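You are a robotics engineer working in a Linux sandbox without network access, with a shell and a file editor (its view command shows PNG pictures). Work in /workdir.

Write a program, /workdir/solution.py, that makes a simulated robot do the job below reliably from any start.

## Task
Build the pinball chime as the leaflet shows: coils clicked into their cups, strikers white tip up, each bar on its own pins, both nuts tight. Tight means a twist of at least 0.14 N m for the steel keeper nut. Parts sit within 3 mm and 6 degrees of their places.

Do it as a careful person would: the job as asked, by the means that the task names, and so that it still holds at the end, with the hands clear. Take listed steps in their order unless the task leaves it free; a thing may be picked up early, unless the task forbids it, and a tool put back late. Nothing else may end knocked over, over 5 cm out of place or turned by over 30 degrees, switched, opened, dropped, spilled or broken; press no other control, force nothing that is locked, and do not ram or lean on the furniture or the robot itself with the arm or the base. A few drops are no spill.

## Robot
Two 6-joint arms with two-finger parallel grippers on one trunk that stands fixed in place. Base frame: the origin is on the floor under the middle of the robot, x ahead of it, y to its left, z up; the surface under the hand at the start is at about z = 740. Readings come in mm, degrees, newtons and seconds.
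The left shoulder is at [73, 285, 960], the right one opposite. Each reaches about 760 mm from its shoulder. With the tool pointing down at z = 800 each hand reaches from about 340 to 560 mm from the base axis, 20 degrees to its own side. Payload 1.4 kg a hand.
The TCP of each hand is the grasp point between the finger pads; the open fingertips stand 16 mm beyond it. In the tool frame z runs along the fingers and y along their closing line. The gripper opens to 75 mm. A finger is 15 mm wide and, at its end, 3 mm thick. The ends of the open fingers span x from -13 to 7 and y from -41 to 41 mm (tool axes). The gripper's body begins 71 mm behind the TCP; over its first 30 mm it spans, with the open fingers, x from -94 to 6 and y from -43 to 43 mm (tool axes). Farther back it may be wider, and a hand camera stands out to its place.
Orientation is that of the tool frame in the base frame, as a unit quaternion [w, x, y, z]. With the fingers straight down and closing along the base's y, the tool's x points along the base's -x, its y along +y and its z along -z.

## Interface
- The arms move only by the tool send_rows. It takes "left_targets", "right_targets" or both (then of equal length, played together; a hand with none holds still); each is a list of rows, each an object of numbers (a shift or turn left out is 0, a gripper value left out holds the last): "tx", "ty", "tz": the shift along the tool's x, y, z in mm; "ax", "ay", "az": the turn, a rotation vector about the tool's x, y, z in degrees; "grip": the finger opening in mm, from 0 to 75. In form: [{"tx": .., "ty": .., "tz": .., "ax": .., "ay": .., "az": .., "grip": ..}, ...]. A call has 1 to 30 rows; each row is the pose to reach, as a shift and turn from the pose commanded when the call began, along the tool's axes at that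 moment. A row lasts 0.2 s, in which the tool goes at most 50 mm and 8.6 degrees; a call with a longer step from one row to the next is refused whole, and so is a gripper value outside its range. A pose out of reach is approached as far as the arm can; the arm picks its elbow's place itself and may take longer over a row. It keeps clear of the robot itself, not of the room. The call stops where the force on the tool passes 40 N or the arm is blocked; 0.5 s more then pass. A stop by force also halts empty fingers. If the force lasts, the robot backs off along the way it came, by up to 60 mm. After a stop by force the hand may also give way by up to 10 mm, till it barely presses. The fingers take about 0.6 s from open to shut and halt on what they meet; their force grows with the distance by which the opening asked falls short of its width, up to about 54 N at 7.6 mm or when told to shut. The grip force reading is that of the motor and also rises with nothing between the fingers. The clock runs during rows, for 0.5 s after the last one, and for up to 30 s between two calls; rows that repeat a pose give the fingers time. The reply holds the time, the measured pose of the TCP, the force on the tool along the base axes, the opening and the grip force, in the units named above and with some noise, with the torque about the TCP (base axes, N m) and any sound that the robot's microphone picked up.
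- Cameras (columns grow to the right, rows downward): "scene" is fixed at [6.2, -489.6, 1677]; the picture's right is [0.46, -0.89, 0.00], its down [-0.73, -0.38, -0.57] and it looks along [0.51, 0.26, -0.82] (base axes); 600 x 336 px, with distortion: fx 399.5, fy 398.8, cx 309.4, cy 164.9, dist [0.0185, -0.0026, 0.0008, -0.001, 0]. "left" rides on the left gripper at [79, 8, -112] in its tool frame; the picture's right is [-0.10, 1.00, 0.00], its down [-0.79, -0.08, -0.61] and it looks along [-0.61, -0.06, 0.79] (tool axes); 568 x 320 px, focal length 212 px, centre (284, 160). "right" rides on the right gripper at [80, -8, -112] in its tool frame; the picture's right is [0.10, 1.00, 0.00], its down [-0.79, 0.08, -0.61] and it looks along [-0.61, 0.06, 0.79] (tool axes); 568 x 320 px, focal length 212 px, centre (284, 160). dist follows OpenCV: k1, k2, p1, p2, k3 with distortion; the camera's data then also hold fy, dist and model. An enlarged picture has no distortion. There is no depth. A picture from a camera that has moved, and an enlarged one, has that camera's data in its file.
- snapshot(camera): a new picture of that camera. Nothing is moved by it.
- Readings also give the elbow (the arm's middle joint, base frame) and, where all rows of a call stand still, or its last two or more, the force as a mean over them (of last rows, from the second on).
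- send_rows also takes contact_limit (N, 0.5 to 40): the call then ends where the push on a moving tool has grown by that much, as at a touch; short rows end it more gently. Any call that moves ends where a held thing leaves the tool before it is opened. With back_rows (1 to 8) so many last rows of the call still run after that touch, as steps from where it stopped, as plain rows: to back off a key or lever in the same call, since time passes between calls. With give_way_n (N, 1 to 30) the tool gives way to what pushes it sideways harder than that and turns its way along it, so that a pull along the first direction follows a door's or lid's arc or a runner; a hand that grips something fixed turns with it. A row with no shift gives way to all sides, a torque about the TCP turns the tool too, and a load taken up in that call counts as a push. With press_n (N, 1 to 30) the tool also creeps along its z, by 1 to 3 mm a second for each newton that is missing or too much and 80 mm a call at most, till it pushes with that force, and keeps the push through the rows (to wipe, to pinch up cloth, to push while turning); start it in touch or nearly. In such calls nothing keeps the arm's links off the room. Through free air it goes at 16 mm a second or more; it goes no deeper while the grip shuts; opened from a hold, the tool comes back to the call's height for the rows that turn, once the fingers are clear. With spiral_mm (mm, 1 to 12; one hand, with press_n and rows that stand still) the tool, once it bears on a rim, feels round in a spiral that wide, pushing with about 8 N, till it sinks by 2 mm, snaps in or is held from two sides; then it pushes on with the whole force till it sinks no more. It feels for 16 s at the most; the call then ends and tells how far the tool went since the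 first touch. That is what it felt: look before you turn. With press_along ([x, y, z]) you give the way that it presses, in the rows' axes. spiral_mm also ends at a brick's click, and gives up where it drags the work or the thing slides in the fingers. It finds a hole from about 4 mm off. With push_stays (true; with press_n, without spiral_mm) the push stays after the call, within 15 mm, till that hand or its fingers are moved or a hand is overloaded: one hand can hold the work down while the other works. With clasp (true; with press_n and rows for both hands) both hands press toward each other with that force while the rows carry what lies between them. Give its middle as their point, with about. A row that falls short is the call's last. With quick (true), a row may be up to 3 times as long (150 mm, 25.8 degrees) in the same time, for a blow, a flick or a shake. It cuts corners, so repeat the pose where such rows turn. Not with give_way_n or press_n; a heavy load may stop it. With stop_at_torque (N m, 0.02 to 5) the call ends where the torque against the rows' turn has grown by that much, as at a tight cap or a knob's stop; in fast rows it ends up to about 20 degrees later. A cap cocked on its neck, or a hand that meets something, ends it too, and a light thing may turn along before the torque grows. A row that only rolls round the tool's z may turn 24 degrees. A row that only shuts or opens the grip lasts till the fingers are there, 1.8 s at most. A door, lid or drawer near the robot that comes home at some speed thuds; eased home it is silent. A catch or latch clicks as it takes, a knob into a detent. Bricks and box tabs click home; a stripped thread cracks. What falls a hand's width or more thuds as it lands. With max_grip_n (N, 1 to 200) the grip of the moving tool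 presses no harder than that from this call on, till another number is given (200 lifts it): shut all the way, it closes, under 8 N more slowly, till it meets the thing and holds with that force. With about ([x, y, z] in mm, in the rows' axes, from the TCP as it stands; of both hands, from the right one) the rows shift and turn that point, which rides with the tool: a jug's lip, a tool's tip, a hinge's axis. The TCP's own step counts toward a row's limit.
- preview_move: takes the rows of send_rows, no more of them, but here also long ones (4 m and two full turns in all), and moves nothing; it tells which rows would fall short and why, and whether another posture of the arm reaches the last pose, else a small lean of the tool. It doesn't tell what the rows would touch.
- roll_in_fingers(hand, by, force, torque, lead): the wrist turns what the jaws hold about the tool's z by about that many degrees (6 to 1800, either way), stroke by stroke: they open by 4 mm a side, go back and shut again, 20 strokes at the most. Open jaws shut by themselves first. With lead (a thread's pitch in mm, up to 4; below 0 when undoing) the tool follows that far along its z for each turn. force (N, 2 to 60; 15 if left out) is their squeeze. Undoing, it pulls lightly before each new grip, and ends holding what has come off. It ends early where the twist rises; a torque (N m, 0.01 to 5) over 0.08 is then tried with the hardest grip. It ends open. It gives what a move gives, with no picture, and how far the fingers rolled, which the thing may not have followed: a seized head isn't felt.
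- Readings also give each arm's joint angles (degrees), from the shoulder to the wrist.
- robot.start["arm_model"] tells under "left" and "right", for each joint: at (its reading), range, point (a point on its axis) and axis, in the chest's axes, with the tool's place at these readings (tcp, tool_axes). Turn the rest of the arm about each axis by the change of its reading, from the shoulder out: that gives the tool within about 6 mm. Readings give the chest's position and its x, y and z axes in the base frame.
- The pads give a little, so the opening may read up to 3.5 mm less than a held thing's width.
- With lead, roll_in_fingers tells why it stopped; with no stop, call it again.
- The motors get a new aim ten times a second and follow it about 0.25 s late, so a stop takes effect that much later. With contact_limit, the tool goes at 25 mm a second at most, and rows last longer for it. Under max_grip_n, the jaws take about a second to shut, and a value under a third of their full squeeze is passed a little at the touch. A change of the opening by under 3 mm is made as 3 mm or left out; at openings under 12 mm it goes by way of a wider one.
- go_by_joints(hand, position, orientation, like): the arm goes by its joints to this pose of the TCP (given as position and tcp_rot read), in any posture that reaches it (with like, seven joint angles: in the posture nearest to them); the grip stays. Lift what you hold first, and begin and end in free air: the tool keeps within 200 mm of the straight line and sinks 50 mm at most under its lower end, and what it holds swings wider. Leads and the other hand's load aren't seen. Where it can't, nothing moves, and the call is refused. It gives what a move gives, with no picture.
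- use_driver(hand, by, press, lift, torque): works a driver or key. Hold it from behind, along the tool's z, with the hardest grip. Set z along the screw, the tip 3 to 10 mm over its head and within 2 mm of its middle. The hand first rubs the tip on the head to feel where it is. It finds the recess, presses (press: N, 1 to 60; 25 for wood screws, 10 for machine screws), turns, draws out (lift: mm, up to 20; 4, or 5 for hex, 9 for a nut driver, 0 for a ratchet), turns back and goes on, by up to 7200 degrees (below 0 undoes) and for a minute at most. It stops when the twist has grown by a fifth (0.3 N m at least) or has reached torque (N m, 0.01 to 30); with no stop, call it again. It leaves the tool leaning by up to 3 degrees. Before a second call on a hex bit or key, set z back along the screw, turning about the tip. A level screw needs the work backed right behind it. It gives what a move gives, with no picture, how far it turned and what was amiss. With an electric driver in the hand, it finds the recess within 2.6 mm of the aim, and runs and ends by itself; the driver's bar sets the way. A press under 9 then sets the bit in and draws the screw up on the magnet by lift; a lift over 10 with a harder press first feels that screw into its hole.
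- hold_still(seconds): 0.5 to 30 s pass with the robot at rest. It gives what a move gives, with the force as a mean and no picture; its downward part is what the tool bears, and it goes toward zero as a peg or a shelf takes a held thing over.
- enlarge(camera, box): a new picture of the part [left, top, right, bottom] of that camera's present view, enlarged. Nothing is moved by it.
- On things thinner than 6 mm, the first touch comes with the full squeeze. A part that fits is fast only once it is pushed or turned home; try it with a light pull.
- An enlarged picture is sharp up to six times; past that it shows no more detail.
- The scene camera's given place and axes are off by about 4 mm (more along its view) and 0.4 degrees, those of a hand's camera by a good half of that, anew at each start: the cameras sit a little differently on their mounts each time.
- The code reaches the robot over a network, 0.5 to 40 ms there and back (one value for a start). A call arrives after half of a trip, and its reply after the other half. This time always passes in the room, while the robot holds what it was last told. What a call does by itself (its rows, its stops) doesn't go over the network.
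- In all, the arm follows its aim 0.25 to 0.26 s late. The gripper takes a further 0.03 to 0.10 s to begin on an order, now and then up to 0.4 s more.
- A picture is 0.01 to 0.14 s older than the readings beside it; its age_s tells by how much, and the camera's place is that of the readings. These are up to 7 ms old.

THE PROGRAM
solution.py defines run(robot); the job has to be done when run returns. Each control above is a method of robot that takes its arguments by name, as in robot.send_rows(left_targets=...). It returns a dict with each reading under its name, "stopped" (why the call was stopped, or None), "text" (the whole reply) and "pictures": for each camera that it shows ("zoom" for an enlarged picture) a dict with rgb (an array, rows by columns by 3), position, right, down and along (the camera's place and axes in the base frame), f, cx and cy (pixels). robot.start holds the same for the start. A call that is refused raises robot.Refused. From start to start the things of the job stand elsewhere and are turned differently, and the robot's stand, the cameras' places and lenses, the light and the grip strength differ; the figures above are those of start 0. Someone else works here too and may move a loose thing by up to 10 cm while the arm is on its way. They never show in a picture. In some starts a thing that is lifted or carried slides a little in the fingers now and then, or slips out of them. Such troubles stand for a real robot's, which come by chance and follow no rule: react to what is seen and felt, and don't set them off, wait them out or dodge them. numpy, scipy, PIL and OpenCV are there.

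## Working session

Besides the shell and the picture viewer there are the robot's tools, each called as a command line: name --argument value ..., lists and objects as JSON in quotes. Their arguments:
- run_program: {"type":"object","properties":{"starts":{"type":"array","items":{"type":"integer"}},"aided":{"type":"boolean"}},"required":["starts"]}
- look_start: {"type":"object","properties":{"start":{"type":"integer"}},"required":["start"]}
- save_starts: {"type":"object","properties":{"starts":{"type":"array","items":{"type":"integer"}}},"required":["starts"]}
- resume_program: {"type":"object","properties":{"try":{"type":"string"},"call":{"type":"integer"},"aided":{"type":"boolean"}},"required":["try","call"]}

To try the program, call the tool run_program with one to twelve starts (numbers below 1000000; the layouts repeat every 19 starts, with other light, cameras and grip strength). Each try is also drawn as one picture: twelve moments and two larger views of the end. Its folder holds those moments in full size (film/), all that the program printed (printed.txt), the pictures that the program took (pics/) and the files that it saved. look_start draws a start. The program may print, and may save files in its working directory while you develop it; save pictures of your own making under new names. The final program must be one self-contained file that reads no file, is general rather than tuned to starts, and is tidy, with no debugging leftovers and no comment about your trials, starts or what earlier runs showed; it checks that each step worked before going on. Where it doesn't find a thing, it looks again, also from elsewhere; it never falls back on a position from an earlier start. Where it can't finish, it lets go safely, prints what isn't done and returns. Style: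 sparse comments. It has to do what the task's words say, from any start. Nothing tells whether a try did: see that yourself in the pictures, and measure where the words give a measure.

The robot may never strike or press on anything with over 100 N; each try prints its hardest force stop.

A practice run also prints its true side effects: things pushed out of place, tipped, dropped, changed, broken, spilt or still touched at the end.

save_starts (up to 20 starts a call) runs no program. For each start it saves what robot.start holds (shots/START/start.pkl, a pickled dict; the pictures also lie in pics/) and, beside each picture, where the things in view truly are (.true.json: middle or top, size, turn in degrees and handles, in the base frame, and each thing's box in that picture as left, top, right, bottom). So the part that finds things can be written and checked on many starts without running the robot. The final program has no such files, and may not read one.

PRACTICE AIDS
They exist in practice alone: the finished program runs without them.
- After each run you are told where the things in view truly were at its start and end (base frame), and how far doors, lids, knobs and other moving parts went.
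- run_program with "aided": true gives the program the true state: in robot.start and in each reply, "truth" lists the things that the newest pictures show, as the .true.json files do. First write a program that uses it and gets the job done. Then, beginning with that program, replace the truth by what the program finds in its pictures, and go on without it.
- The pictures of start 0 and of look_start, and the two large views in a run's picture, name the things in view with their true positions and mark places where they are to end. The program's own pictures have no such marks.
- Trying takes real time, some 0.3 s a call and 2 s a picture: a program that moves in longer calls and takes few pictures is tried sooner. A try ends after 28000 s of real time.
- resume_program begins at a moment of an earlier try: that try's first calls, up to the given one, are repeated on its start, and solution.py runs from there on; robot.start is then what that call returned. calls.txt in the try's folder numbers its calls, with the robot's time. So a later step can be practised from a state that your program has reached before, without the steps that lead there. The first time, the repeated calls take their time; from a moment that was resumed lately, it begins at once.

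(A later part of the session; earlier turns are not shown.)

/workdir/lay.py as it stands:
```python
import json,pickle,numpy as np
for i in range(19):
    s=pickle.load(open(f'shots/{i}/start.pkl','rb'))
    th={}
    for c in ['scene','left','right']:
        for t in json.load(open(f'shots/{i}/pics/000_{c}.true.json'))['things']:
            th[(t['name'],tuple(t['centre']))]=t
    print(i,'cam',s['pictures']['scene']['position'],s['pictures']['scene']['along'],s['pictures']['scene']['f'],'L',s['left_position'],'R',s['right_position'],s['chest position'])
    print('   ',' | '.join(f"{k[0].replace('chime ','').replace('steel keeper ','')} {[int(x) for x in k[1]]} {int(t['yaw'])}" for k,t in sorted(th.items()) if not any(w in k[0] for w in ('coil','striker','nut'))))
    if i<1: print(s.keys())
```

```bash
cd /workdir && cat src/e_things.py src/f_bench.py
```

```text
# ---------------------------------------------------------------- things and grasps

CLEAR = TABLE + STUD_TOP + 14


class Thing:
    """Something upright on the table. Its place is relative to its bed, if it stands on another thing."""

    def __init__(self, name, shape, level, period=360):
        self.name, self.own, self.level, self.period = name, shape, level, period
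        self.bed, self.place, self.riders = None, None, []

    @property
    def T(self):
        return self.place if self.bed is None else self.bed.T @ self.place

    @T.setter
    def T(self, T):
        self.place = T if self.bed is None else inv(self.bed.T) @ T

    @property
    def shape(self):
        s = Shape().add(self.own, (0, 0, 0))
        for rider in self.riders:
            s.add(rider.own, rider.place[:3, 3], 0.3)
        return s

    def set_on(self, bed, place):
        if self.bed:
            self.bed.riders.remove(self)
        self.bed, self.place = bed, place
        if bed:
            bed.riders.append(self)


class Part(Thing):
    """A part to be fitted; round ones have no period.

    It is pinched across width, pinch[0] above its foot and pinch[1] beyond the TCP,
    with the hand heading along way (own axes).
    """

    def __init__(self, kind, name, shape, level, width, pinch, force, way=None, shifts=(0,), ends=((0, 0, 0),)):
        super().__init__(name, shape, level, 0 if way is None else 180)
        self.ends, self.drop = np.array(ends, float), 10.0 if kind == "striker" else 0.0
        cube = np.array([(x, y, z) for x in (-18, 18) for y in (-18, 18) for z in (0, 5)])
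        self.spots = [shape.corners()] if way is None else [end + cube for end in self.ends]
        self.kind, self.width, self.pinch, self.force = kind, width, pinch, force
        self.way, self.shifts = way or 0, shifts

    def hold(self, tilt, shift):
        """The tool's pose in the part's axes."""
        return flat(0, 0, 0, self.way) @ pose((shift, 0, self.pinch[0]), downward(0, tilt)) @ pose((0, 0, -self.pinch[1]))


class Hand:
    """The room that the hand takes up between two openings."""

    def __init__(self, narrow, wide):
        pieces = [np.vstack(pair) for pair in zip(hand_pieces(narrow), hand_pieces(wide))]
        self.points = np.vstack(pieces)
        faces = [np.unique(ConvexHull(piece).equations.round(5), axis=0) for piece in pieces]
        self.faces, self.firsts = np.vstack(faces), np.cumsum([0] + [len(f) for f in faces[:-1]])

    def clearance(self, T, cloud):
        P = apply(inv(T), cloud)
        P = P[(P[:, 2] < 40) & (np.abs(P[:, 1]) < 90) & (np.abs(P[:, 0]) < 125)]
        apart = np.maximum.reduceat(P @ self.faces[:, :3].T + self.faces[:, 3], self.firsts, 1)
        return float(min(apart.min(initial=30), apply(T, self.points)[:, 2].min() - TABLE + 3))


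def stance(arm, part, hold, site, hand, cloud, rise):
    """The best turn about its own axis for a part held so at site: a merit (0 to 1 if it will do) and the turn."""
    way = bearing(site[:3, 3] - arm.chain.base)
    level = heading_of(site @ hold)
    if part.kind == "nut":
        away = cloud - site[:3, 3]
        cloud = cloud[(np.hypot(away[:, 0], away[:, 1]) > 25) | (away[:, 2] > 2)]
    spins = (0, 180) if part.period else wrap(way + np.array([0, -10, 10, -20, 20, -30, 30, -45, 45, -60, 60]) - level)
    best = -9.0, 0.0
    for spin in spins:
        T = site @ flat(0, 0, 0, spin) @ hold
        cost = abs(wrap(heading_of(T) - way)) / 600
        merit = min((hand.clearance(T, cloud) - 2) / 6, 1 - cost)
        if merit > best[0]:
            merit = min(merit, (arm.room(T) - 2) / 12)
        if merit > best[0]:
            merit = min(merit, (arm.room(raised(T, rise)) + 2) / 10)
        if merit > best[0]:
            best = merit, spin
    return best


# ---------------------------------------------------------------- finding things

class Bench:
    """The two arms, and where everything is."""

    def __init__(self, robot):
        state = {k: v for k, v in robot.start.items() if k != "pictures"}
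        self.arms = [Arm(robot, side, state) for side in ("left", "right")]
        self.frame = Thing("frame", frame_shape(NOTES), TABLE)
        self.block = Thing("parts block", block_shape(), TABLE)
        on_block, on_rest = TABLE + BLOCK_TOP, TABLE + RAILS
        self.coils = [Part("coil", "coil", coil_shape(), on_block, 31, (27, 2), 60) for _ in NOTES]
        self.strikers = [Part("striker", "striker", striker_shape(), TABLE + 5, 11, (46, 8), 30) for _ in NOTES]
        self.nuts = [Part("nut", "nut", nut_shape(), on_block, 20, (9.5, 12), 25) for _ in range(2)]
        self.bars = {note: Part("bar", note + " bar", bar_shape(length, span), on_rest, 32, (2, 8), 40, 90, (0, -15),
                                ((0, -span / 2, 0), (0, span / 2, 0)))
                     for note, (_, length, span) in NOTES.items()}
        self.strip = Part("strip", "keeper strip", strip_shape(), on_rest, 20, (2.5, 10), 40, 0, (0, -28, 28, -78),
                          ((-STUD_X, 0, 0), (STUD_X, 0, 0)))
        for k in range(3):
            self.coils[k].set_on(self.block, flat(64 * (k - 1), 68, BLOCK_TOP))
            self.strikers[k].set_on(self.block, flat(62 * (k - 1), 0, 5))
        for nut, x in zip(self.nuts, (-35, 35)):
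            nut.set_on(self.block, flat(x, -65, BLOCK_TOP))
        self.things = [self.frame, self.block, self.strip, *self.bars.values(),
                       *self.coils, *self.strikers, *self.nuts]
        self.busy, self.trained = None, []

    def standing(self):
        held = [arm.load for arm in self.arms]
        return [t for t in self.things if t not in held and (t.bed or t).place is not None]

    def cloud(self, but):
        return np.vstack([apply(t.T, t.own.cloud()) for t in self.standing() if t is not but])

    def screen(self, arm, view, thing):
        """Tells the view what may hide a thing."""
        back = inv(arm.camera)
        view.solids = [(t.own, back @ t.T) for t in self.standing() if t is not thing and t.bed is not thing]
        if arm.load not in (None, thing):
            view.solids.append((arm.load.own, inv(arm.mount) @ arm.held))

    def match(self, arm, view, thing, T, slack):
        """Fits a standing thing that is within slack of T."""
        loose = 1 if arm in self.trained else 4
        if isinstance(thing, Part):
            lean = 0.5 * loose if thing.period else 0.3
            sigma = (slack, slack, loose * (0.4 if thing.bed is self.block else 2), lean, lean, slack / 2 if thing.period else 0.01)
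        else:
            sigma = (slack + 4 * loose,) * 3 + (loose, loose, 3)
        fit = Fit(view, thing.shape, inv(arm.camera) @ T, sigma, slack)
        enough = fit.count > (50 if thing.period else 12)
        fit.good = enough and fit.score > 0.55
        return fit

    def scan(self, arm, view, thing, centre, reach, yaws):
        cell = 1.5 if not thing.period else 2.0 if reach < 50 else 4.0 if thing.level == TABLE else 3.0
        found = seek(view, arm.camera, thing.shape, np.r_[centre[:2], thing.level], reach, yaws, cell, 6)
        fits = [self.match(arm, view, thing, T, 4 * cell) for T in found]
        return max(fits, key=lambda fit: fit.good + fit.score)

    def note(self, arm, thing, fit):
        if thing.period and thing.bed is None:
            if thing.place is None:
                thing.T = arm.camera @ fit.T
            arm.learn(thing, fit)
        thing.T = arm.camera @ fit.T

    def sight(self, arm, view, thing):
        """Updates a thing's pose from a view; it may have been moved."""
        self.screen(arm, view, thing)
        if thing.bed is self.block:
            thing.place = flat(*thing.place[:2, 3], thing.level - TABLE, yaw_of(thing.place))
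        fit = self.match(arm, view, thing, thing.T, 4)
        if fit.score < 0.7 or not fit.good:
            fit = max(fit, self.match(arm, view, thing, thing.T, 10), key=lambda f: f.good + f.score)
        if fit.score < 0.7 or not fit.good:
            turns = yaw_of(thing.T) + (np.arange(-6, 7, 2) if thing.period else np.zeros(1))
            again = self.scan(arm, view, thing, thing.T[:3, 3], 24, turns)
            fit = max(fit, again, key=lambda f: f.good + f.score)
        if fit.good:
            self.note(arm, thing, fit)
        return fit.good

    def discover(self, arm, things, centre, reach):
        """Searches all that the hand camera sees from where it is."""
        view = arm.look_round()
        for thing in things:
            self.screen(arm, view, thing)
            fit = self.scan(arm, view, thing, centre, reach, np.arange(0, thing.period, 4))
            if fit.good and fit.score > 0.68 and fit.count > (200 if thing is self.frame else 80):
                thing.place = None
                self.note(arm, thing, fit)

    # ------------------------------------------------------------ getting about

    def home(self, arm):
        return pose((280, 0.93 * arm.chain.base[1], 980), downward(0, 0))

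    def over(self, arm, T):
        """T, raised till the hand and its load clear everything."""
        points = np.vstack(hand_pieces(arm.width) + ([apply(arm.held, arm.load.own.corners())] if arm.load else []))
        return raised(T, max(0.0, CLEAR - apply(T, points)[:, 2].min()))

    def travel(self, arm, goal, grip=None, exact=False):
        if self.busy not in (None, arm):
            self.park(self.busy)
        self.busy = arm
        rise = self.over(arm, arm.tool)[2, 3] - arm.tool[2, 3]
        if rise > 3:
            arm.lift(rise, 15)
        if exact:
            arm.approach(self.over(arm, goal), grip, step=35)
        else:
            arm.move(self.over(arm, goal), grip=grip)

    def park(self, arm):
        self.busy = None
        self.travel(arm, self.home(arm))
        self.busy = None

    def viewpoint(self, arm, point, height, swing=0.0):
        """A pose in reach from which the camera sees a point, clear of the fingers."""
        way = bearing(point - arm.chain.base)
        for tilt in (0, 10, 20, 30, 40):
            R = downward(way + swing, tilt)
            eye, ray = R @ arm.mount[:3, 3], R @ (-0.3, 0, 1)
            ahead = eye - ray * (height + eye[2]) / ray[2]
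            for short in (0, 30) if tilt < 40 else range(0, 400, 40):
                T = pose((*(point - ahead - short * rot((0, 0, way))[:, 0])[:2], TABLE + height), R)
                if arm.room(T) > 5:
                    return T
        return self.home(arm)

    def train(self, arm):
        """Learns an arm's joint errors from views of the frame."""
        if arm in self.trained:
            return
        for height, swing in ((190, 0), (150, -35), (150, 35), (130, 0)):
            self.travel(arm, self.viewpoint(arm, self.frame.T[:3, 3], height, swing), 75)
            view = arm.look(apply(self.frame.T, self.frame.own.corners()), wide=True)
            self.screen(arm, view, self.frame)
            fit = self.scan(arm, view, self.frame, self.frame.T[:3, 3], 140, yaw_of(self.frame.T) + np.arange(-32, 33, 4))
            if fit.good:
                self.note(arm, self.frame, fit)
        self.trained.append(arm)

    def survey(self):
        for arm in self.arms:
            self.park(arm)
            if not arm.find_mount():
                arm.find_mount()
        for arm in self.arms[::-1]:
            if self.frame.place is None:
                self.discover(arm, [self.frame], np.array([500.0, 0.0]), 420)
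        if self.frame.place is None:
            raise Failed("the frame was not found")
        for arm in self.arms:
            self.train(arm)
        bars = list(self.bars.values())
        for things, x, y in (([self.block], 250, 30), ([self.strip], -160, -150), (bars, -320, -30), (bars, -260, -120)):
            self.look_for(things, apply(self.frame.T, (x, y, 0)))

    def look_for(self, things, point):
        missing = [t for t in things if t.place is None]
        if missing:
            arm = min(self.arms, key=lambda a: norm(point - a.chain.base))
            self.travel(arm, self.viewpoint(arm, point, 240), 0)
            self.discover(arm, missing, point, 200)
```

```bash
cd /workdir && cat src/g_job.py hook.py mk.sh lg.sh view.py e8.py e9.py e10.py p1.py
```

```text
# ---------------------------------------------------------------- picking and placing

class Builder(Bench):
    GAPE = 14.0

    def rise(self, site):
        return CLEAR - site[2, 3]

    def plan(self, parts, site):
        """The arm, part and hold that do best at both ends of the way to site."""
        best = -9.0, None
        for part in parts:
            hand, cloud = Hand(part.width, part.width + self.GAPE), self.cloud(part)
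            for arm in self.arms:
                for tilt in range(0, 51, 4):
                    for shift in part.shifts:
                        hold, cost = part.hold(tilt, shift), tilt / 100 + abs(shift) / 200
                        merit = 1.0
                        for T in (raised(site, part.drop), part.T):
                            if merit > 0 and merit - cost + 1 > best[0]:
                                merit = min(merit, stance(arm, part, hold, T, hand, cloud, self.rise(T))[0])
                        if merit > 0 and merit - cost + 1 > best[0]:
                            best = merit - cost + 1, (arm, part, hold)
        return best[1]

    def see_part(self, arm, part):
        points = apply(part.T, part.own.corners())
        view = arm.look(points, wide=True) if part.bed is None else \
            arm.look(points, apply(part.bed.T, part.bed.own.corners()))
        if part.bed:
            self.sight(arm, view, part.bed)
        return self.sight(arm, view, part)

    def reach(self, arm, part, hold):
        """Sets the open fingers round a part; hold is in the part's axes."""
        self.travel(arm, raised(part.T @ hold, 60), 60, exact=True)
        top = part.own.corners()[:, 2].max() - part.pinch[0] + 16 - part.pinch[1]
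        pinch = np.array([0, 0, part.pinch[1]])
        for k in range(6):
            if not self.see_part(arm, part):
                raise Failed(f"the {part.name} was not seen")
            goal = raised(part.T @ hold, 0 if k else top + 10)
            point = apply(arm.tool, pinch)
            shift, turn = apply(goal, pinch) - point, norm(gap(goal, arm.tool)[3:])
            if k > 1 and norm(shift) < 1.0 + 0.2 * k and turn < 2:
                return
            if k < 2 or turn >= 2:
                arm.approach(goal, part.width + self.GAPE)
            else:
                arm.trim(point, 0.8 * shift)

    def pick(self, arm, part, hold):
        hand = Hand(part.width, part.width + self.GAPE)
        spin = flat(0, 0, 0, stance(arm, part, hold, part.T, hand, self.cloud(part), self.rise(part.T))[1])
        self.reach(arm, part, spin @ hold)
        arm.jaws(0, part.force)
        if abs(arm.width - part.width + 1) > 3.5:
            raise Failed(f"the {part.name} was not gripped")
        self.see_part(arm, part)
        arm.load, arm.held = part, inv(arm.tool) @ part.T @ spin
        part.set_on(None, None)
        arm.lift(28, 6)

    def see_load(self, arm, view):
        """Measures how the load sits in the fingers."""
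        part = arm.load
        self.screen(arm, view, part)
        start, pivot = inv(arm.mount) @ arm.held, apply(inv(arm.held), (0, 0, part.pinch[1]))
        spin = 1.0 if part.period else 0.01
        fit = Fit(view, part.own, start, (0.5, 0.5, 0.5, 0.7, 0.7, 0.7 * spin), 1.5, pivot)
        wide = Fit(view, part.own, start, (3, 3, 3, 5, 5, 3 * spin), 6, pivot)
        if wide.score > fit.score + 0.1:
            fit = wide
        if fit.score > 0.5:
            arm.held = arm.mount @ fit.T
        return fit.score > 0.5

    def offset(self, arm, seat):
        """Looks, and gives the load's pose in the axes of its seat."""
        load, site = arm.tool @ arm.held, self.frame.T @ seat
        details = [np.vstack([apply(load, spot), apply(site, spot)]) for spot in arm.load.spots]
        view = arm.look(*details, apply(self.frame.T, self.frame.own.corners()))
        if not self.sight(arm, view, self.frame):
            raise Failed("the frame was not seen")
        if not self.see_load(arm, view):
            raise Failed("the load was not seen")
        return inv(self.frame.T @ seat) @ arm.tool @ arm.held

    def miss(self, part, off):
        return float(np.hypot(*(apply(off, part.ends) - part.ends)[:, :2].T).max())

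    def over_seat(self, arm, seat, height):
        return self.frame.T @ seat @ flat(0, 0, height) @ inv(arm.held)

    def carry(self, arm, seat, entry):
        """Takes the load to above its seat; gives the seat turned to suit the hand."""
        part = arm.load
        hand, site = Hand(part.width, part.width + self.GAPE), raised(self.frame.T @ seat, part.drop)
        seat = seat @ flat(0, 0, 0, stance(arm, part, inv(arm.held), site, hand, self.cloud(part), self.rise(site))[1])
        self.travel(arm, self.over_seat(arm, seat, entry + 15), exact=True)
        self.offset(arm, seat)
        arm.approach(self.over_seat(arm, seat, entry + 13))
        self.offset(arm, seat)
        return seat

    def line_up(self, arm, seat, height):
        """Brings the load to a height over its seat, averaging out the scatter of the approaches."""
        part, off, gain = arm.load, None, 1.0
        for k in range(6):
            if off is None or lean_of(off) > 1.5 or self.miss(part, pose(R=off[:3, :3])) > 0.5:
                arm.approach(self.over_seat(arm, seat, height))
                gain = 0.9
            else:
                point = apply(arm.tool @ arm.held, (0, 0, 0))
                arm.trim(point, gain * (apply(self.frame.T @ seat, height * UP) - point))
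                gain = 0.6
            off = self.offset(arm, seat)
            if self.miss(part, off) < 0.6 + 0.1 * k and lean_of(off) < 1.5:
                break
        return off

    def insert(self, arm, seat, entry, stop):
        """Lowers the load past the height entry to the height stop."""
        part = arm.load
        for attempt in range(6):
            off = self.line_up(arm, seat, entry + 2.5)
            arm.lift(entry - 2 - off[2, 3], 2)
            off = self.offset(arm, seat)
            if apply(off, part.ends)[:, 2].max() > entry - 3 and self.miss(part, off) < 2:
                push = (5.0 if part.kind == "coil" else 2.5) + 0.5 * attempt
                path = arm.pushing((arm.tool @ arm.held)[:3, 3], push * np.array([0.2, 0.4, 0.6, 0.8, 1, 1, 1, 0.6, 0.3, 0]))
                arm.steer(path[:-3] + [raised(T, -4) for T in path[-3:]])
                off = self.offset(arm, seat)
            if apply(off, part.ends)[:, 2].max() < entry - 2.5 and self.miss(part, off) < 2:
                arm.lift(min(stop - off[2, 3], -0.5))
                return
        raise Failed(f"the {part.name} did not go in")

    def press(self, arm):
        """Pushes the load down till it snaps in."""
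        arm.heard = ""
        for slant, most in ((0.25, 25), (0.5, 33)):
            rest, done = arm.aim, 0
            path = arm.pushing((arm.tool @ arm.held)[:3, 3], np.arange(1, most + 1), slant)
            for upto in range(17, most + 1, 4):
                if not arm.steer(path[done + 1:upto:2] + [path[upto - 1]] * 2):
                    arm.aim, done = arm.read, 0
                    break
                done = upto
                if arm.heard:
                    break
            arm.steer(path[:done][::-3] + arm.line(path[0] if done else arm.aim, rest, 8))
            if arm.heard:
                return
        raise Failed(f"the {arm.load.name} did not snap in")

    def let_go(self, arm, seat):
        part = arm.load
        arm.jaws(part.width + self.GAPE)
        arm.load = None
        part.set_on(self.frame, seat)
        arm.lift(self.over(arm, arm.tool)[2, 3] - arm.tool[2, 3], 8)

    # ------------------------------------------------------------ the nuts

    def plan_strokes(self, nut):
        """The arm, tilt and first and last heading of the widest easy stroke round a nut."""
        hand, cloud = Hand(nut.width, nut.width + self.GAPE), self.cloud(nut)
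        site = nut.T[:3, 3]
        cloud = cloud[np.hypot(*(cloud - site)[:, :2].T) > 25]
        best = 0.0, None
        for arm in self.arms:
            way = bearing(site - arm.chain.base)
            for tilt in range(0, 49, 6):
                def free(turn):
                    T = flat(*site, way + turn) @ nut.hold(tilt, 0)
                    return arm.room(raised(T, 12)) > 14 and hand.clearance(T, cloud) > 6
                first, last = (side * next((a for a in range(0, 90, 10) if not free(side * (a + 10))), 90) for side in (1, -1))
                if free(0) and first - last + 50 - tilt > best[0] and first > last:
                    best = first - last + 50 - tilt, (arm, tilt, way + first, way + last)
        if best[1] is None:
            raise Failed("no hand can turn the nut")
        return best[1]

    def turned(self, arm, nut, angle):
        """The aim after the hand has gone round the nut's axis."""
        axis = pose(nut.T[:3, 3])
        return arm.as_read(axis @ flat(0, 0, 0, angle) @ inv(axis) @ arm.tool) @ inv(arm.read) @ arm.aim

    def screw(self, nut):
        arm, tilt, first, last = self.plan_strokes(nut)
        hold = flat(0, 0, 0, first - yaw_of(nut.T)) @ nut.hold(tilt, 0)
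        self.reach(arm, nut, hold)
        n = int(np.ceil((first - last) / 7.5))
        speeds = [0.5] + [1] * (n - 1) + [0.5]
        angles = np.cumsum(speeds) / sum(speeds) * (last - first)
        for stroke in range(40):
            start = arm.aim
            path = [raised(self.turned(arm, nut, a), -1.0) for a in angles]
            arm.jaws(0, 12)
            w0 = arm.wrench
            arm.steer(path + path[-1:] * 2)
            say('stroke', stroke, w0, arm.wrench, arm.width, arm.reading('grip_force'))
            twist = arm.wrench[5]
            arm.jaws(nut.width + self.GAPE)
            say('     open', arm.wrench)
            arm.steer([raised(T, 4) for T in path[::-1]] + [raised(start, dz) for dz in (4, 2, 0)])
            if stroke % 2 == 1:
                self.see_part(arm, nut)
                pinch = np.array([0, 0, nut.pinch[1]])
                shift = apply(nut.T @ hold, pinch) - apply(arm.tool, pinch)
                say('   nut', nut.place[:3, 3] - (0, BACK_ROW, SHOULDER + 5), shift)
                arm.steer([pose(0.7 * shift) @ arm.aim])
            yield stroke

# ---- development hooks
import pickle as _pk, time as _tm, traceback as _tb, os as _os, functools as _ft
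np.set_printoptions(precision=2,suppress=True,linewidth=220)
_LOG=open('log.txt','w')
def say(*a,both=False):
    print(*a,file=_LOG,flush=True)
    if both: print(*a)
_T={};_T0=_tm.time()
class Rec:
    def __init__(s,robot,verbose=1):
        s._r=robot;s.start=robot.start;s.Refused=robot.Refused;s.n=0;s.verbose=verbose;s.truth=robot.start.get('truth',[]);globals()['REC']=s
    def __getattr__(s,name):
        f=getattr(s._r,name)
        def g(**k):
            t0=_tm.time();r=f(**k);_T[name]=_T.get(name,0)+_tm.time()-t0;s.n+=1;s.keys=list(r);s.truth=r.get('truth') or s.truth
            if name=='hold_still': say(f'   #{s.n} wait')
            elif name not in('snapshot','enlarge'):
                known=('left_','right_','chest ','time_s','stops so far')
                extra=[l for l in r['text'].split('\n') if not l.startswith(known) and 'joints allow' not in l and l!=r['stopped']]
                opts={a:b for a,b in k.items() if not a.endswith('_targets') and a!='seconds'}
                h='left' if 'left_targets' in k or k.get('hand')=='left' else 'right' if 'right_targets' in k or 'hand' in k else getattr(s,'h','left');s.h=h
                rows=k.get(h+'_targets');d='' if not rows else f'{len(rows)}r {np.array(list(rows[-1].values())).round(1)}'
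                if extra or r['stopped'] or opts or s.verbose>1:
                    say(f'   #{s.n} t={r.get("time_s")} {name[:9]} {h[0]} {d} {opts or ""} p={r.get(h+"_position")} F={r.get(h+"_wrist_force")} M={r.get(h+"_torque")} w={r.get(h+"_grip_width")} gf={r.get(h+"_grip_force")}',r['stopped'] or '',extra or '')
            return r
        return g
def canvas(view,S=3):
    b=view.pictures[0];k0=S*212.5/b.f if b.f<1000 else 1;W,H=b.size
    M=cv2.resize(b.rgb,(int(W*k0),int(H*k0)),interpolation=cv2.INTER_CUBIC)
    F=b.f*k0;C=(b.c+.5)*k0-.5
    for p in view.pictures[1:]:
        k=F/p.f;A=np.array([[k,0,C[0]-k*p.c[0]],[0,k,C[1]-k*p.c[1]]])
        cv2.warpAffine(p.rgb,A,M.shape[1::-1],M,flags=cv2.INTER_LINEAR,borderMode=cv2.BORDER_TRANSPARENT)
    return M,F,C
def _wrap(cls,name):
    def deco(f):
        old=getattr(cls,name)
        setattr(cls,name,lambda *a,**k:f(old,*a,**k))
    return deco
def _pose(T): return np.r_[T[:3,3],rotvec(T)]
_os.makedirs('views',exist_ok=True)
def _keep(tag,view,shape,T):
    V=dict(pics=[dict(rgb=cv2.imencode('.jpg',p.rgb,[1,95])[1],f=p.f,c=p.c,pose=p.pose) for p in view.pictures],veil=view.veil,solids=[(vars(a),b) for a,b in view.solids],shape=vars(shape),T=T)
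    _pk.dump(V,open(f'views/{REC.n:04d}_{tag.replace(" ","_")}.pkl','wb'))
@_wrap(Bench,'match')
def _(old,s,arm,view,thing,T,slack):
    f=old(s,arm,view,thing,T,slack);s._fits=getattr(s,'_fits',[])+[f];return f
@_wrap(Bench,'note')
def _(old,s,arm,thing,fit):
    pre=gap(thing.T,arm.camera@fit.T) if (thing.bed or thing).place is not None else None
    old(s,arm,thing,fit);s._noted=fit
    say(f'  #{REC.n} {arm.side[0]} sees {thing.name} {fit.score:.2f} n={fit.count} d={pre} at {_pose(thing.T)}',*(['err',arm.errors] if arm not in s.trained else []))
@_wrap(Bench,'sight')
def _(old,s,arm,view,thing):
    s._fits=[];r=old(s,arm,view,thing);f=s._noted if r else max(s._fits,key=lambda f:f.score)
    if not r: say(f'  #{REC.n} MISSED',thing.name,[(round(f.score,2),f.count) for f in s._fits])
    if not r or KEEP: _keep(thing.name,view,thing.shape,f.T)
    return r
@_wrap(Bench,'discover')
def _(old,s,arm,things,*a):
    s._fits=[];r=old(s,arm,things,*a);say(f'  #{REC.n} discover',[t.name for t in things],[round(f.score,2) for f in s._fits]);return r
@_wrap(Builder,'see_load')
def _(old,s,arm,view):
    h=arm.held;r=old(s,arm,view);T=inv(arm.mount)@arm.held
    f=Fit(view,arm.load.own,T,(.01,)*6,.5)
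    say(f'  #{REC.n} load {arm.load.name} {r} {f.score:.2f} n={f.count} d={gap(h,arm.held)} y={apply(arm.held,(0,0,arm.load.pinch[0]))}')
    if not r or KEEP: _keep('load',view,arm.load.own,T)
    return r
@_wrap(Builder,'offset')
def _(old,s,arm,*a):
    r=old(s,arm,*a);say(f'  #{REC.n} OFFSET',_pose(r),'F',arm.wrench);return r
@_wrap(Builder,'plan')
def _(old,s,parts,site,*a):
    t=_tm.time();r=old(s,parts,site,*a)
    say(f'#{REC.n} PLAN',parts[0].name,r and (r[0].side,r[1].T[:3,3],'tilt',round(lean_of(r[2]@pose(R=rot((180,0,0))))),r[2][:3,3]),round(_tm.time()-t,1),'s');return r
KEEP=True

import base64 as _b64,zlib as _zl
def _state(o,memo):
    if isinstance(o,(Thing,Shape,Arm,Chain,Picture,Bench)):
        if id(o) in memo: return ('ref',id(o))
        memo[id(o)]=1
        return ('obj',id(o),type(o).__name__,{k:_state(v,memo) for k,v in vars(o).items() if k not in('robot','_fits','_noted','tones','rgb')})
    if isinstance(o,list): return ('list',[_state(v,memo) for v in o])
    if isinstance(o,dict) and any(isinstance(v,Thing) for v in o.values()): return ('dict',{k:_state(v,memo) for k,v in o.items()})
    return ('raw',o)
def _build(d,memo):
    if d[0]=='ref': return memo[d[1]]
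    if d[0]=='obj':
        o=memo[d[1]]=object.__new__(globals()[d[2]])
        for k,v in d[3].items(): setattr(o,k,_build(v,memo))
        return o
    if d[0]=='list': return [_build(v,memo) for v in d[1]]
    if d[0]=='dict': return {k:_build(v,memo) for k,v in d[1].items()}
    return d[1]
def checkpoint(b,tag):
    open(f'ck_{REC.n:04d}_{tag}.txt','w').write(f"CK={_b64.b64encode(_zl.compress(_pk.dumps((REC.n,_state(b,{})))))!r}\n");say('CHECKPOINT',REC.n,tag,'t',b.arms[0].state['time_s'],'real',round(_tm.time()-_T0),{k:round(v) for k,v in _T.items()})
def begin(robot,verbose=1):
    if 'CK' not in globals():
        b=Builder(Rec(robot,verbose));b.survey();checkpoint(b,'survey');return b
    r=Rec(robot,verbose);r.n,d=_pk.loads(_zl.decompress(_b64.b64decode(CK)));b=_build(d,{})
    for a in b.arms: a.robot=r
    globals()['B']=b;refresh(b)
    return b


def refresh(b):
    old=Arm.__init__;Arm.__init__=lambda *a:None
    try: n=Builder(REC)
    finally: Arm.__init__=old
    for t,u in zip(b.things,n.things):
        for k,v in vars(u).items():
            if k not in('bed','place','riders'): setattr(t,k,v)
    for a in b.arms:
        a.wait();a.tip=apply(inv(Picture(REC.snapshot(camera=a.side)['pictures'][a.side]).pose),a.read[:3,3])

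@_wrap(Arm,'wait')
def _(old,s,*a):
    p=s.read[:3,3];r=old(s,*a);say('      moved',s.read[:3,3]-p,getattr(s,'_d',None));return r
@_wrap(Picture,'__init__')
def _(old,s,d):
    old(s,d)
    if 'B' in globals():
        for a in B.arms:
            if hasattr(a,'tip'): a._d=apply(s.pose,a.tip)-a.read[:3,3]
#!/bin/sh
cd /workdir; cat src/*.py hook.py "$@" > solution.py; python3 -m py_compile solution.py
#!/bin/sh
grep -v "sees \| load \|discover" /workdir/runs/$1*/log.txt | sed 's/ F \[.*//; s/  */ /g; s/send_rows . [0-9]*r \[[^]]*\]//; s/ p=\[[^]]*\]//; s/array//g' | cut -c1-${2:-150}
import sys
from dev import *
def load(f):
    V=pickle.load(open(f,'rb'))
    def sh(d):
        s=Shape();vars(s).update(d);return s
    ps=[]
    for p in V['pics']:
        ps.append(Picture(dict(rgb=cv2.imdecode(p['rgb'],1),f=p['f'],cx=p['c'][0]+.5,cy=p['c'][1]+.5,position=p['pose'][:3,3],right=p['pose'][:3,0],down=p['pose'][:3,1],along=p['pose'][:3,2])))
    v=View(ps,V['veil']);v.solids=[(sh(a),b) for a,b in V['solids']]
    return v,sh(V['shape']),V['T']
if __name__=='__main__':
    run=glob.glob(f'/workdir/runs/{sys.argv[1]}*')[0];size=int(sys.argv[2]);ims=[]
    for tag in sys.argv[3:]:
        whole=tag.endswith('+');raw=tag.endswith('-');tag=tag.rstrip('+-')
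        f=sorted(glob.glob(f'{run}/views/*{tag}*'))[0];v,s,T=load(f)
        S=min(4,max(p.f for p in v.pictures)/v.pictures[0].f*1.3) if not whole else 2
        if raw:
            M=v.pictures[-1].rgb
        else: M=draw(v,[(s,T)],S=max(S,2),crop=not whole)
        k=size/max(M.shape[:2]);M=cv2.resize(M,None,fx=k,fy=k,interpolation=cv2.INTER_AREA if k<1 else cv2.INTER_CUBIC)
        cv2.putText(M,os.path.basename(f)[:-4],(3,14),0,.5,(255,255,0),1);ims.append(M)
    tile(ims,'/workdir/tmp/v.png',1600)
def run(robot):
    b=begin(robot,1)
    jobs=[(b.coils,flat(x,BACK_ROW-span/2,PLATE),RING-PLATE,2) for x,_,span in NOTES.values()]
    jobs+=[(b.strikers,flat(x,BACK_ROW-span/2,PLATE),40,10) for x,_,span in NOTES.values()]
    jobs+=[([b.bars[n]],flat(x,BACK_ROW-span/2,GROMMET),PIN_TOP-GROMMET,0) for n,(x,_,span) in NOTES.items()]
    jobs+=[([b.strip],flat(0,BACK_ROW,SHOULDER),STUD_TOP-SHOULDER,0)]
    try:
        for k,(parts,seat,entry,stop) in enumerate(jobs):
            if k<len(b.frame.riders): continue
            arm,part,hold=b.plan([c for c in parts if c.bed is not b.frame],b.frame.T@seat)
            b.pick(arm,part,hold)
            seat=b.carry(arm,seat,entry)
            b.insert(arm,seat,entry,stop)
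            if part.kind=='coil': b.press(arm)
            b.offset(arm,seat)
            b.let_go(arm,seat);ok=b.see_part(arm,part);say('RESULT',ok,_pose(inv(seat)@part.place));part.place=seat;checkpoint(b,part.kind)
    except Exception: say(_tb.format_exc(),both=True)
def sweep(b,arm,part,site,tilt,room):
    way=bearing(site[:3,3]-arm.chain.base)
    def ok(h):
        T=flat(*site[:3,3],way+h)@part.hold(tilt,0);return arm.room(raised(T,12))>room
    hi=0;lo=0
    while hi<100 and ok(hi+5): hi+=5
    while lo>-100 and ok(lo-5): lo-=5
    say('  sweep',arm.side,tilt,lo,hi)
    return way+hi,way+lo
def run(robot):
    b=begin(robot,1)
    try:
        x=STUD_X;seat=flat(x,BACK_ROW,SHOULDER+5);entry=STUD_TOP-SHOULDER-5
        arm,part,hold=b.plan(b.nuts,b.frame.T@seat)
        hold=part.hold(40,0)
        b.pick(arm,part,hold)
        hi,lo=sweep(b,arm,part,b.frame.T@seat,tilt_of(hold),18)
        seat=seat@flat(0,0,0,hi-heading_of(b.frame.T@seat@inv(arm.held)))
        b.travel(arm,b.over_seat(arm,seat,entry+15),exact=True);b.offset(arm,seat)
        arm.approach(b.over_seat(arm,seat,entry+13));b.offset(arm,seat)
        off=b.line_up(arm,seat,entry+2.5);checkpoint(b,'hover')
        arm.lift(entry-3-off[2,3],2);b.offset(arm,seat)
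        rest=arm.aim;point=(arm.tool@arm.held)[:3,3]
        arm.steer(arm.pushing(point,[.5,1,1.5,2,2,2],.2));b.offset(arm,seat)
        arm.steer(arm.line(arm.aim,rest,6));b.offset(arm,seat)
        for k in range(1,7):
            s=seat@flat(0,0,0,(lo-hi)*k/6)
            arm.steer([arm.as_read(b.over_seat(arm,seat@flat(0,0,0,(lo-hi)*(k-1+u)/6),entry-4))@arm.lag for u in (.2,.4,.6,.8,1,1)]);b.offset(arm,s)
        arm.lift(8,2);b.offset(arm,s);checkpoint(b,'turned')
    except Exception: say(_tb.format_exc(),both=True)
def run(robot):
    b=begin(robot,1)
    try:
        x=STUD_X;seat=flat(x,BACK_ROW,SHOULDER+5);entry=STUD_TOP-SHOULDER-5
        arm,part,hold=b.plan(b.nuts,b.frame.T@seat)
        b.pick(arm,part,hold)
        seat=b.carry(arm,seat,entry);b.insert(arm,seat,entry,3.5);b.offset(arm,seat)
        b.let_go(arm,raised(seat,4.4));checkpoint(b,'set')
        say(b.plan_strokes(part)[1:])
        for k in b.screw(part):
            if k==15: checkpoint(b,'mid')
            if k>=25: break
    except Exception: say(_tb.format_exc(),both=True)
from dev import *
import time,base64,zlib
exec(open('hook.py').read().split("import base64 as _b64")[1].split('\n',1)[1].split('def checkpoint')[0])
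def ck(f):
    g={};exec(open(glob.glob(f)[0]).read(),g);return _build(pickle.loads(zlib.decompress(base64.b64decode(g['CK'])))[1],{})
if __name__=='__main__':
    b=ck('runs/016*/ck_1125*')
    for s in b.strikers: s.drop=10
    for x,_,span in NOTES.values():
        r=b.plan(b.strikers,b.frame.T@flat(x,BACK_ROW-span/2,PLATE));print(r and (r[0].side,tilt_of(r[2])))
```

```bash
cd /workdir && cat dev.py lay.py | head -80; ls shots | tr '\n' ' '; ls runs; ./lg.sh 022 200 | tail -60
```

```text
import glob,pickle,os,sys
import numpy as np,cv2
np.set_printoptions(precision=2,suppress=True,linewidth=200)
def source(upto='z'):
    return ''.join(open(f).read() for f in sorted(glob.glob('/workdir/src/*.py')) if os.path.basename(f)[0]<=upto)
exec(compile(source(),'src','exec'))
def canvas(view,S=3):
    b=view.pictures[0];W,H=b.size
    M=cv2.resize(b.rgb,(int(W*S),int(H*S)),interpolation=cv2.INTER_CUBIC)
    F=b.f*S;C=(b.c+.5)*S-.5
    for p in view.pictures[1:]:
        k=F/p.f;A=np.array([[k,0,C[0]-k*p.c[0]],[0,k,C[1]-k*p.c[1]]])
        cv2.warpAffine(p.rgb,A,M.shape[1::-1],M,flags=cv2.INTER_LINEAR,borderMode=cv2.BORDER_TRANSPARENT)
    return M,F,C
def draw(view,items,out=None,S=3,crop=True):
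    M,F,C=canvas(view,S);U=[]
    for h in view.veil: cv2.polylines(M,[np.int32(h*F+C)],True,(255,0,255),1)
    for shape,T in items:
        k,P,X,n,tone,w=view.visible(shape,T)
        if not len(k): continue
        off,st,g=view.find_edges(X,n,tone,1.0)
        near=(st*np.exp(-.5*(off/(1.3*(0.1+0.7*g[:,None])))**2)).max(1)
        uv=F*X[:,:2]/X[:,2:]+C;U.append(uv)
        for u,nn,q in zip(uv,n,near):
            t=np.array([nn[1],-nn[0]])*1.5
            cv2.line(M,tuple(np.int32((u-t)*16)),tuple(np.int32((u+t)*16)),(0,255,0) if q>.4 else (255,255,0),1,cv2.LINE_AA,4)
    if crop and U:
        U=np.vstack(U);a=np.maximum(U.min(0)-25,0).astype(int);b=(U.max(0)+25).astype(int)
        M=M[a[1]:b[1],a[0]:b[0]]
    if out: cv2.imwrite(out,M[...,::-1])
    return M
def tile(ims,out,width=1900):
    rows=[];cur=[];w=0
    for i in ims:
        if w+i.shape[1]>width and cur: rows.append(cur);cur=[];w=0
        cur.append(i);w+=i.shape[1]+4
    rows.append(cur)
    H=sum(max(i.shape[0] for i in r)+4 for r in rows);W=max(sum(i.shape[1]+4 for i in r) for r in rows)
    M=np.zeros((H,W,3),np.uint8);y=0
    for r in rows:
        x=0
        for i in r: M[y:y+i.shape[0],x:x+i.shape[1]]=i;x+=i.shape[1]+4
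        y+=max(i.shape[0] for i in r)+4
    cv2.imwrite(out,M[...,::-1])
def calibrate(build,g,free,cases,rounds=4,reach=1.5,sigma=(20,20,20,6,6,6),verbose=True):
    """cases: list of [view,T]; refines geometry g and the poses."""
    for it in range(rounds):
        sh=build(g);A=np.zeros((len(free),)*2);b=np.zeros(len(free));rs=[]
        alts=[build(dict(g,**{k:g[k]+1e-3})) for k in free]
        for c in cases:
            view,T=c[:2]
            f=Fit(view,sh,T,sigma,reach);c[1]=T=f.T
            k,P,X,n,tone,w=view.visible(sh,T)
            wd=max(reach*0.6**it/1.5,0.25)
            off,st,gr=view.find_edges(X,n,tone,2.5*wd)
            like=st*np.exp(-.5*(off/wd)**2);j=like.argmax(1);tot=like.max(1);aim=off[np.arange(len(j)),j]
            way=np.c_[n,-np.sum(n*X[:,:2],1)/X[:,2]]@T[:3,:3]
            J=np.c_[way,np.radians(np.cross(P,way))];eye=inv(T)[:3,3]
            Jg=np.array([np.sum((a.edges(eye)[0][k]-P)*way,1)/1e-3 for a in alts]).T
            ww=tot/(tot+.25)/(0.1+.7*gr)**2
            H=J.T@(J*ww[:,None])+np.diag(1/np.array(sigma,float)**2);B=J.T@(Jg*ww[:,None])
            A+=Jg.T@(Jg*ww[:,None])-B.T@np.linalg.solve(H,B);b+=Jg.T@(ww*aim)-B.T@np.linalg.solve(H,J.T@(ww*aim))
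            rs.append(f.score)
        A+=np.eye(len(free))*.3
        d=np.linalg.solve(A,b);sd=np.sqrt(np.diag(np.linalg.inv(A)))
        for k,x in zip(free,d): g[k]+=x
    if verbose: print(np.array(rs),' '.join(f'{k}={g[k]:.2f}({s:.2f})' for k,s in zip(free,sd)))
    return g
def plot(series,title='',size=(310,250)):
    W,H=size;M=np.full((H,W,3),255,np.uint8)
    X=np.concatenate([s[0] for s in series]);Y=np.concatenate([s[1] for s in series])
    x0,x1,y0,y1=X.min(),X.max()+1e-9,Y.min(),Y.max()+1e-9
    f=lambda x,y:(int(10+(x-x0)/(x1-x0)*(W-20)),int(H-20-(y-y0)/(y1-y0)*(H-40)))
    cv2.line(M,f(0,y0),f(0,y1),(200,200,200));cv2.line(M,f(x0,0),f(x1,0),(200,200,200))
    for (x,y,line),c in zip(series,[(0,0,255),(255,0,0),(0,150,0),(0,0,0)]):
        P=[f(a,b) for a,b in zip(x,y)]
        for p in P: cv2.circle(M,p,2,c,-1)
        if line: cv2.polylines(M,[np.int32(P)],False,c,1)
    cv2.putText(M,f'{title} y {y0:.2f}..{y1:.2f}',(3,12),0,.42,(0,0,0));cv2.putText(M,f'x {x0:.2f}..{x1:.2f}',(3,H-4),0,.42,(0,0,0))
    return M
0 1 10 11 12 13 14 15 16 17 18 2 3 4 5 6 7 8 9 002_start0
003_start2
004_start2
005_start2
006_start2
007_start19
007_start20
007_start21
007_start22
007_start23
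007_start24
007_start25
007_start26
007_start27
007_start28
008_start2
009_start2
010_start2
011_start2
012_start2
013_start5
014_start5
015_start5
016_start7
017_start7
018_start7
019_start7
020_start7
021_start7
022_start7
 #1276 t=1169.6  {'max_grip_n': 12} F=[-0.1, 1.4, 0.1] M=[0.05, 0.0, 0.01] w=19.2 gf=8.1 
stroke 11 [-0.1 1.4 0.1 0.05 0. 0.01] [-1.2 0.4 0.8 -0.02 -0.08 0.02] 19.2 7.8
 open [ 1.1 -0.3 0.5 0.06 -0.05 0.01]
 nut [100.04 -0.06 2. ] [-0.04 0.33 -1.02]
 #1285 t=1185.8  {'max_grip_n': 12} F=[1.0, -0.3, -0.2] M=[0.0, 0.05, -0.01] w=19.1 gf=15.0 
stroke 12 [ 1. -0.3 -0.2 0. 0.05 -0.01] [-2.6 0.5 1. 0. -0.01 0.07] 19.1 15.6
 open [-2.4 0. 0.1 -0.03 -0.03 0.04]
 #1291 t=1199.4  {'max_grip_n': 12} F=[-1.0, 1.1, 1.1] M=[0.08, 0.04, -0.01] w=18.8 gf=16.2 
stroke 13 [-1. 1.1 1.1 0.08 0.04 -0.01] [-0.5 0.5 0.5 0.07 0. 0.04] 18.8 16.0
 open [1.3 0. 1. 0.06 0.02 0.02]
 nut [100.04 -0.17 1.23] [-0.44 0.39 -1.72]
 #1300 t=1215.3  {'max_grip_n': 12} F=[1.3, -0.7, 0.4] M=[0.04, 0.07, 0.02] w=19.1 gf=16.3 
stroke 14 [ 1.3 -0.7 0.4 0.04 0.07 0.02] [-0.6 -0.1 0. 0.1 0.05 0. ] 19.1 16.1
 open [-1.5 0.7 0.3 0.08 -0.01 0.04]
 #1304 t=1227.6  {'max_grip_n': 12} F=[1.7, -1.6, 0.6] M=[-0.07, 0.02, -0.02] w=18.9 gf=15.8 
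stroke 15 [ 1.7 -1.6 0.6 -0.07 0.02 -0.02] [-2.5 1.3 0.1 0.08 -0.02 0.05] 18.8 15.4
 open [ 3.8 -1.2 0. 0.08 0.01 0.05]
 #1312 wait
 moved [ 0. 0.2 -0.4] [-0.06 0.33 -0.41]
 nut [100.06 0.41 1. ] [0.38 0.4 0.21]
CHECKPOINT 1314 mid t 1242.1 real 263 {'hold_still': 6, 'snapshot': 4, 'send_rows': 218, 'enlarge': 18}
 #1315 t=1244.5  {'max_grip_n': 12} F=[1.3, -0.5, 0.4] M=[0.01, 0.06, -0.01] w=19.1 gf=16.1 
stroke 16 [ 1.3 -0.5 0.4 0.01 0.06 -0.01] [-2.4 1.3 -0.1 0.04 -0.14 0.01] 19.1 16.2
 open [-2. -0.7 -0.2 0.04 -0.02 0. ]
 #1321 t=1257.8  {'max_grip_n': 12} F=[-1.0, 0.8, -0.7] M=[-0.02, 0.0, 0.03] w=19.1 gf=15.6 
stroke 17 [-1. 0.8 -0.7 -0.02 0. 0.03] [-3.2 1. -0.3 0.07 -0.14 0.03] 19.1 15.8
 open [-1.9 0.6 -0.1 0.04 -0.04 0.01]
 nut [99.96 0.55 -0.12] [ 0.47 0.27 -1.31]
 #1328 t=1272.4  {'max_grip_n': 12} F=[0.5, -0.5, -0.1] M=[-0.04, 0.04, -0.01] w=19.1 gf=11.7 
stroke 18 [ 0.5 -0.5 -0.1 -0.04 0.04 -0.01] [-3.3 1. -0.5 -0.01 0.03 0.05] 19.1 12.5
 open [-0.5 -1. 0.6 0.05 0.01 0.08]
 #1334 t=1285.8  {'max_grip_n': 12} F=[-0.6, 1.4, 0.3] M=[-0.04, -0.02, -0.02] w=19.3 gf=15.3 
stroke 19 [-0.6 1.4 0.3 -0.04 -0.02 -0.02] [-2.3 0.5 -0.2 0.03 -0.13 0.08] 19.1 8.1
 open [-1.7 -0.2 -0.6 0. -0.08 0.05]
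 #1341 wait
 moved [0. 0. 0.1] [ 0.14 0.46 -0.17]
 nut [99.95 0.75 -0.11] [ 0.51 -0.6 0.24]
 #1345 t=1302.6  {'max_grip_n': 12} F=[-2.0, 1.9, -0.5] M=[-0.04, -0.07, -0.02] w=18.8 gf=14.1 
stroke 20 [-2. 1.9 -0.5 -0.04 -0.07 -0.02] [-2. 0.7 -1.1 0. 0.05 0. ] 19.1 9.4
 open [-1.8 0.7 -0.7 0.06 -0.04 0.07]
 #1351 t=1316.1  {'max_grip_n': 12} F=[-1.3, 1.3, 0.5] M=[-0.01, 0.04, 0.0] w=19.1 gf=15.2 
stroke 21 [-1.3 1.3 0.5 -0.01 0.04 0. ] [-0.9 0.6 1.8 0.1 -0.08 0.07] 19.3 12.3
 open [-2.6 0.3 -0.1 0.02 0. 0.04]
 nut [99.94 0.72 -0.08] [ 0.03 0.31 -1.31]
 #1360 t=1331.7  {'max_grip_n': 12} F=[-2.2, 1.9, 0.4] M=[-0.04, -0.04, 0.01] w=19.1 gf=14.6 
stroke 22 [-2.2 1.9 0.4 -0.04 -0.04 0.01] [-2. 0.3 -0.6 0.03 -0.14 0.09] 19.2 9.4
 open [-2.3 0.4 0.5 0.05 -0.02 0.06]
 #1366 t=1345.2  {'max_grip_n': 12} F=[0.1, -0.2, 0.7] M=[-0.13, -0.08, 0.01] w=19.2 gf=14.1 
stroke 23 [ 0.1 -0.2 0.7 -0.13 -0.08 0.01] [ 0.1 -0.3 0.7 -0.01 0.09 -0.01] 19.3 10.3
 open [-0.7 0.3 -0.6 0.02 0. 0.02]
 #1373 wait
 moved [ 0.2 0.2 -0.8] [ 0.08 -0.03 -0.65]
 nut [99.95 0.59 -0.03] [ 0.11 -0.24 -0.84]
 #1377 t=1361.9  {'max_grip_n': 12} F=[1.7, -2.0, 0.8] M=[0.05, 0.09, 0.0] w=19.3 gf=15.0 
stroke 24 [ 1.7 -2. 0.8 0.05 0.09 0. ] [-6.2 1.6 -0.6 -0.02 0.04 0.05] 19.3 10.5
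 open [-0.2 -0.2 0.2 -0.06 0. -0.01]
 #1383 t=1376.1  {'max_grip_n': 12} F=[2.0, 1.1, 1.4] M=[0.0, 0.12, 0.01] w=19.3 gf=14.6 
stroke 25 [2. 1.1 1.4 0. 0.12 0.01] [-2.1 0.2 -0.2 0.05 -0.04 0.05] 19.3 9.6
 open [-8. 2.3 0. 0.02 -0.02 0.02]
 nut [99.87 1.16 -0.11] [ 0.38 -0.4 1.35]
```

```bash
cd /workdir && ls runs/022*/ runs/022*/film start0/pics; cat shots/7/pics/*scene.true.json | head -c 3000
```

```text
runs/022_start7/:
calls.txt
ck_1180_set.txt
ck_1314_mid.txt
film
film.png
log.txt
pics
printed.txt
solution.py
views

runs/022_start7/film:
00_937s.png
01_986s.png
02_986s.png
03_1040s.png
04_1095s.png
05_1154s.png
06_1154s.png
07_1215s.png
08_1282s.png
09_1350s.png
10_1350s.png
11_1389s.png

start0/pics:
000_left.json
000_left.png
000_right.json
000_right.png
000_scene.json
000_scene.png
{"time_s": 0.0, "things": [{"name": "chime frame", "centre": [495.0, 105.0, 784.0], "size": [230.0, 140.0, 88.0], "yaw": -65.0, "tilt": 0, "foot_top_z": [740.0, 827.0], "box": [233, 127, 308, 222]}, {"name": "chime striker", "centre": [545.0, -103.0, 773.0], "size": [11.0, 11.0, 56.0], "yaw": -89.0, "tilt": 0, "foot_top_z": [745.0, 801.0], "box": [325, 124, 329, 133]}, {"name": "long chime bar", "centre": [446.0, 328.0, 756.0], "size": [32.0, 170.0, 4.0], "yaw": -100.0, "tilt": 0, "foot_top_z": [754.0, 758.0], "box": [171, 186, 175, 209]}, {"name": "chime striker", "centre": [546.0, -165.0, 773.0], "size": [11.0, 11.0, 56.0], "yaw": -89.0, "tilt": 0, "foot_top_z": [745.0, 801.0], "box": [346, 116, 351, 125]}, {"name": "medium chime bar", "centre": [467.0, 458.0, 756.0], "size": [32.0, 150.0, 4.0], "yaw": -100.0, "tilt": 0, "foot_top_z": [754.0, 758.0], "box": [119, 197, 136, 258]}, {"name": "chime striker", "centre": [547.0, -227.0, 773.0], "size": [11.0, 11.0, 56.0], "yaw": -89.0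, "tilt": 0, "foot_top_z": [745.0, 801.0], "box": [367, 108, 374, 118]}, {"name": "short chime bar", "centre": [456.0, 393.0, 756.0], "size": [32.0, 130.0, 4.0], "yaw": -100.0, "tilt": 0, "foot_top_z": [754.0, 758.0], "box": [146, 197, 162, 249]}, {"name": "red keeper strip", "centre": [332.0, 238.0, 756.0], "size": [224.0, 20.0, 5.0], "yaw": -78.0, "tilt": 0, "foot_top_z": [754.0, 759.0], "box": [205, 222, 268, 266]}, {"name": "chime coil", "centre": [613.0, -100.0, 781.0], "size": [32.0, 32.0, 40.0], "yaw": -89.0, "tilt": 0, "foot_top_z": [761.0, 801.0], "box": [311, 98, 323, 115]}, {"name": "chime coil", "centre": [614.0, -164.0, 781.0], "size": [32.0, 32.0, 40.0], "yaw": -89.0, "tilt": 0, "foot_top_z": [761.0, 801.0], "box": [333, 90, 346, 107]}, {"name": "chime coil", "centre": [615.0, -228.0, 781.0], "size": [32.0, 32.0, 40.0], "yaw": -89.0, "tilt": 0, "foot_top_z": [761.0, 801.0], "box": [355, 83, 368, 100]}, {"name": "steel keeper nut", "centre": [481.0, -131.0, 768.0], "size": [20.0, 20.0, 14.0], "yaw": -89.0, "tilt": 0, "foot_top_z": [761.0, 775.0], "box": [342, 144, 349, 152]}, {"name": "steel keeper nut", "centre": [482.0, -201.0, 768.0], "size": [20.0, 20.0, 14.0], "yaw": -89.0, "tilt": 0, "foot_top_z": [761.0, 775.0], "box": [366, 135, 374, 144]}, {"name": "keeper rest", "centre": [332.0, 238.0, 747.0], "size": [40.0, 132.0, 14.0], "yaw": 12.0, "tilt": 0, "foot_top_z": [740.0, 754.0], "box": [205, 229, 255, 270]}, {"name": "chime bar rest", "centre": [456.0, 393.0, 747.0], "size": [190.0, 82.0, 14.0], "yaw": -100.0, "tilt": 0, "foot_top_z": [740.0, 754.0], "box": [116, 204, 173, 246]}, {"name": "chime parts block", "centre": [546.0, -165.0, 750.0], "size": [190.0, 200.0, 21.0], "yaw": -89.0, "tilt": 0, "foot_top_z": [740.0, 761.0], "box": [303, 82, 395, 170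]}]}
```

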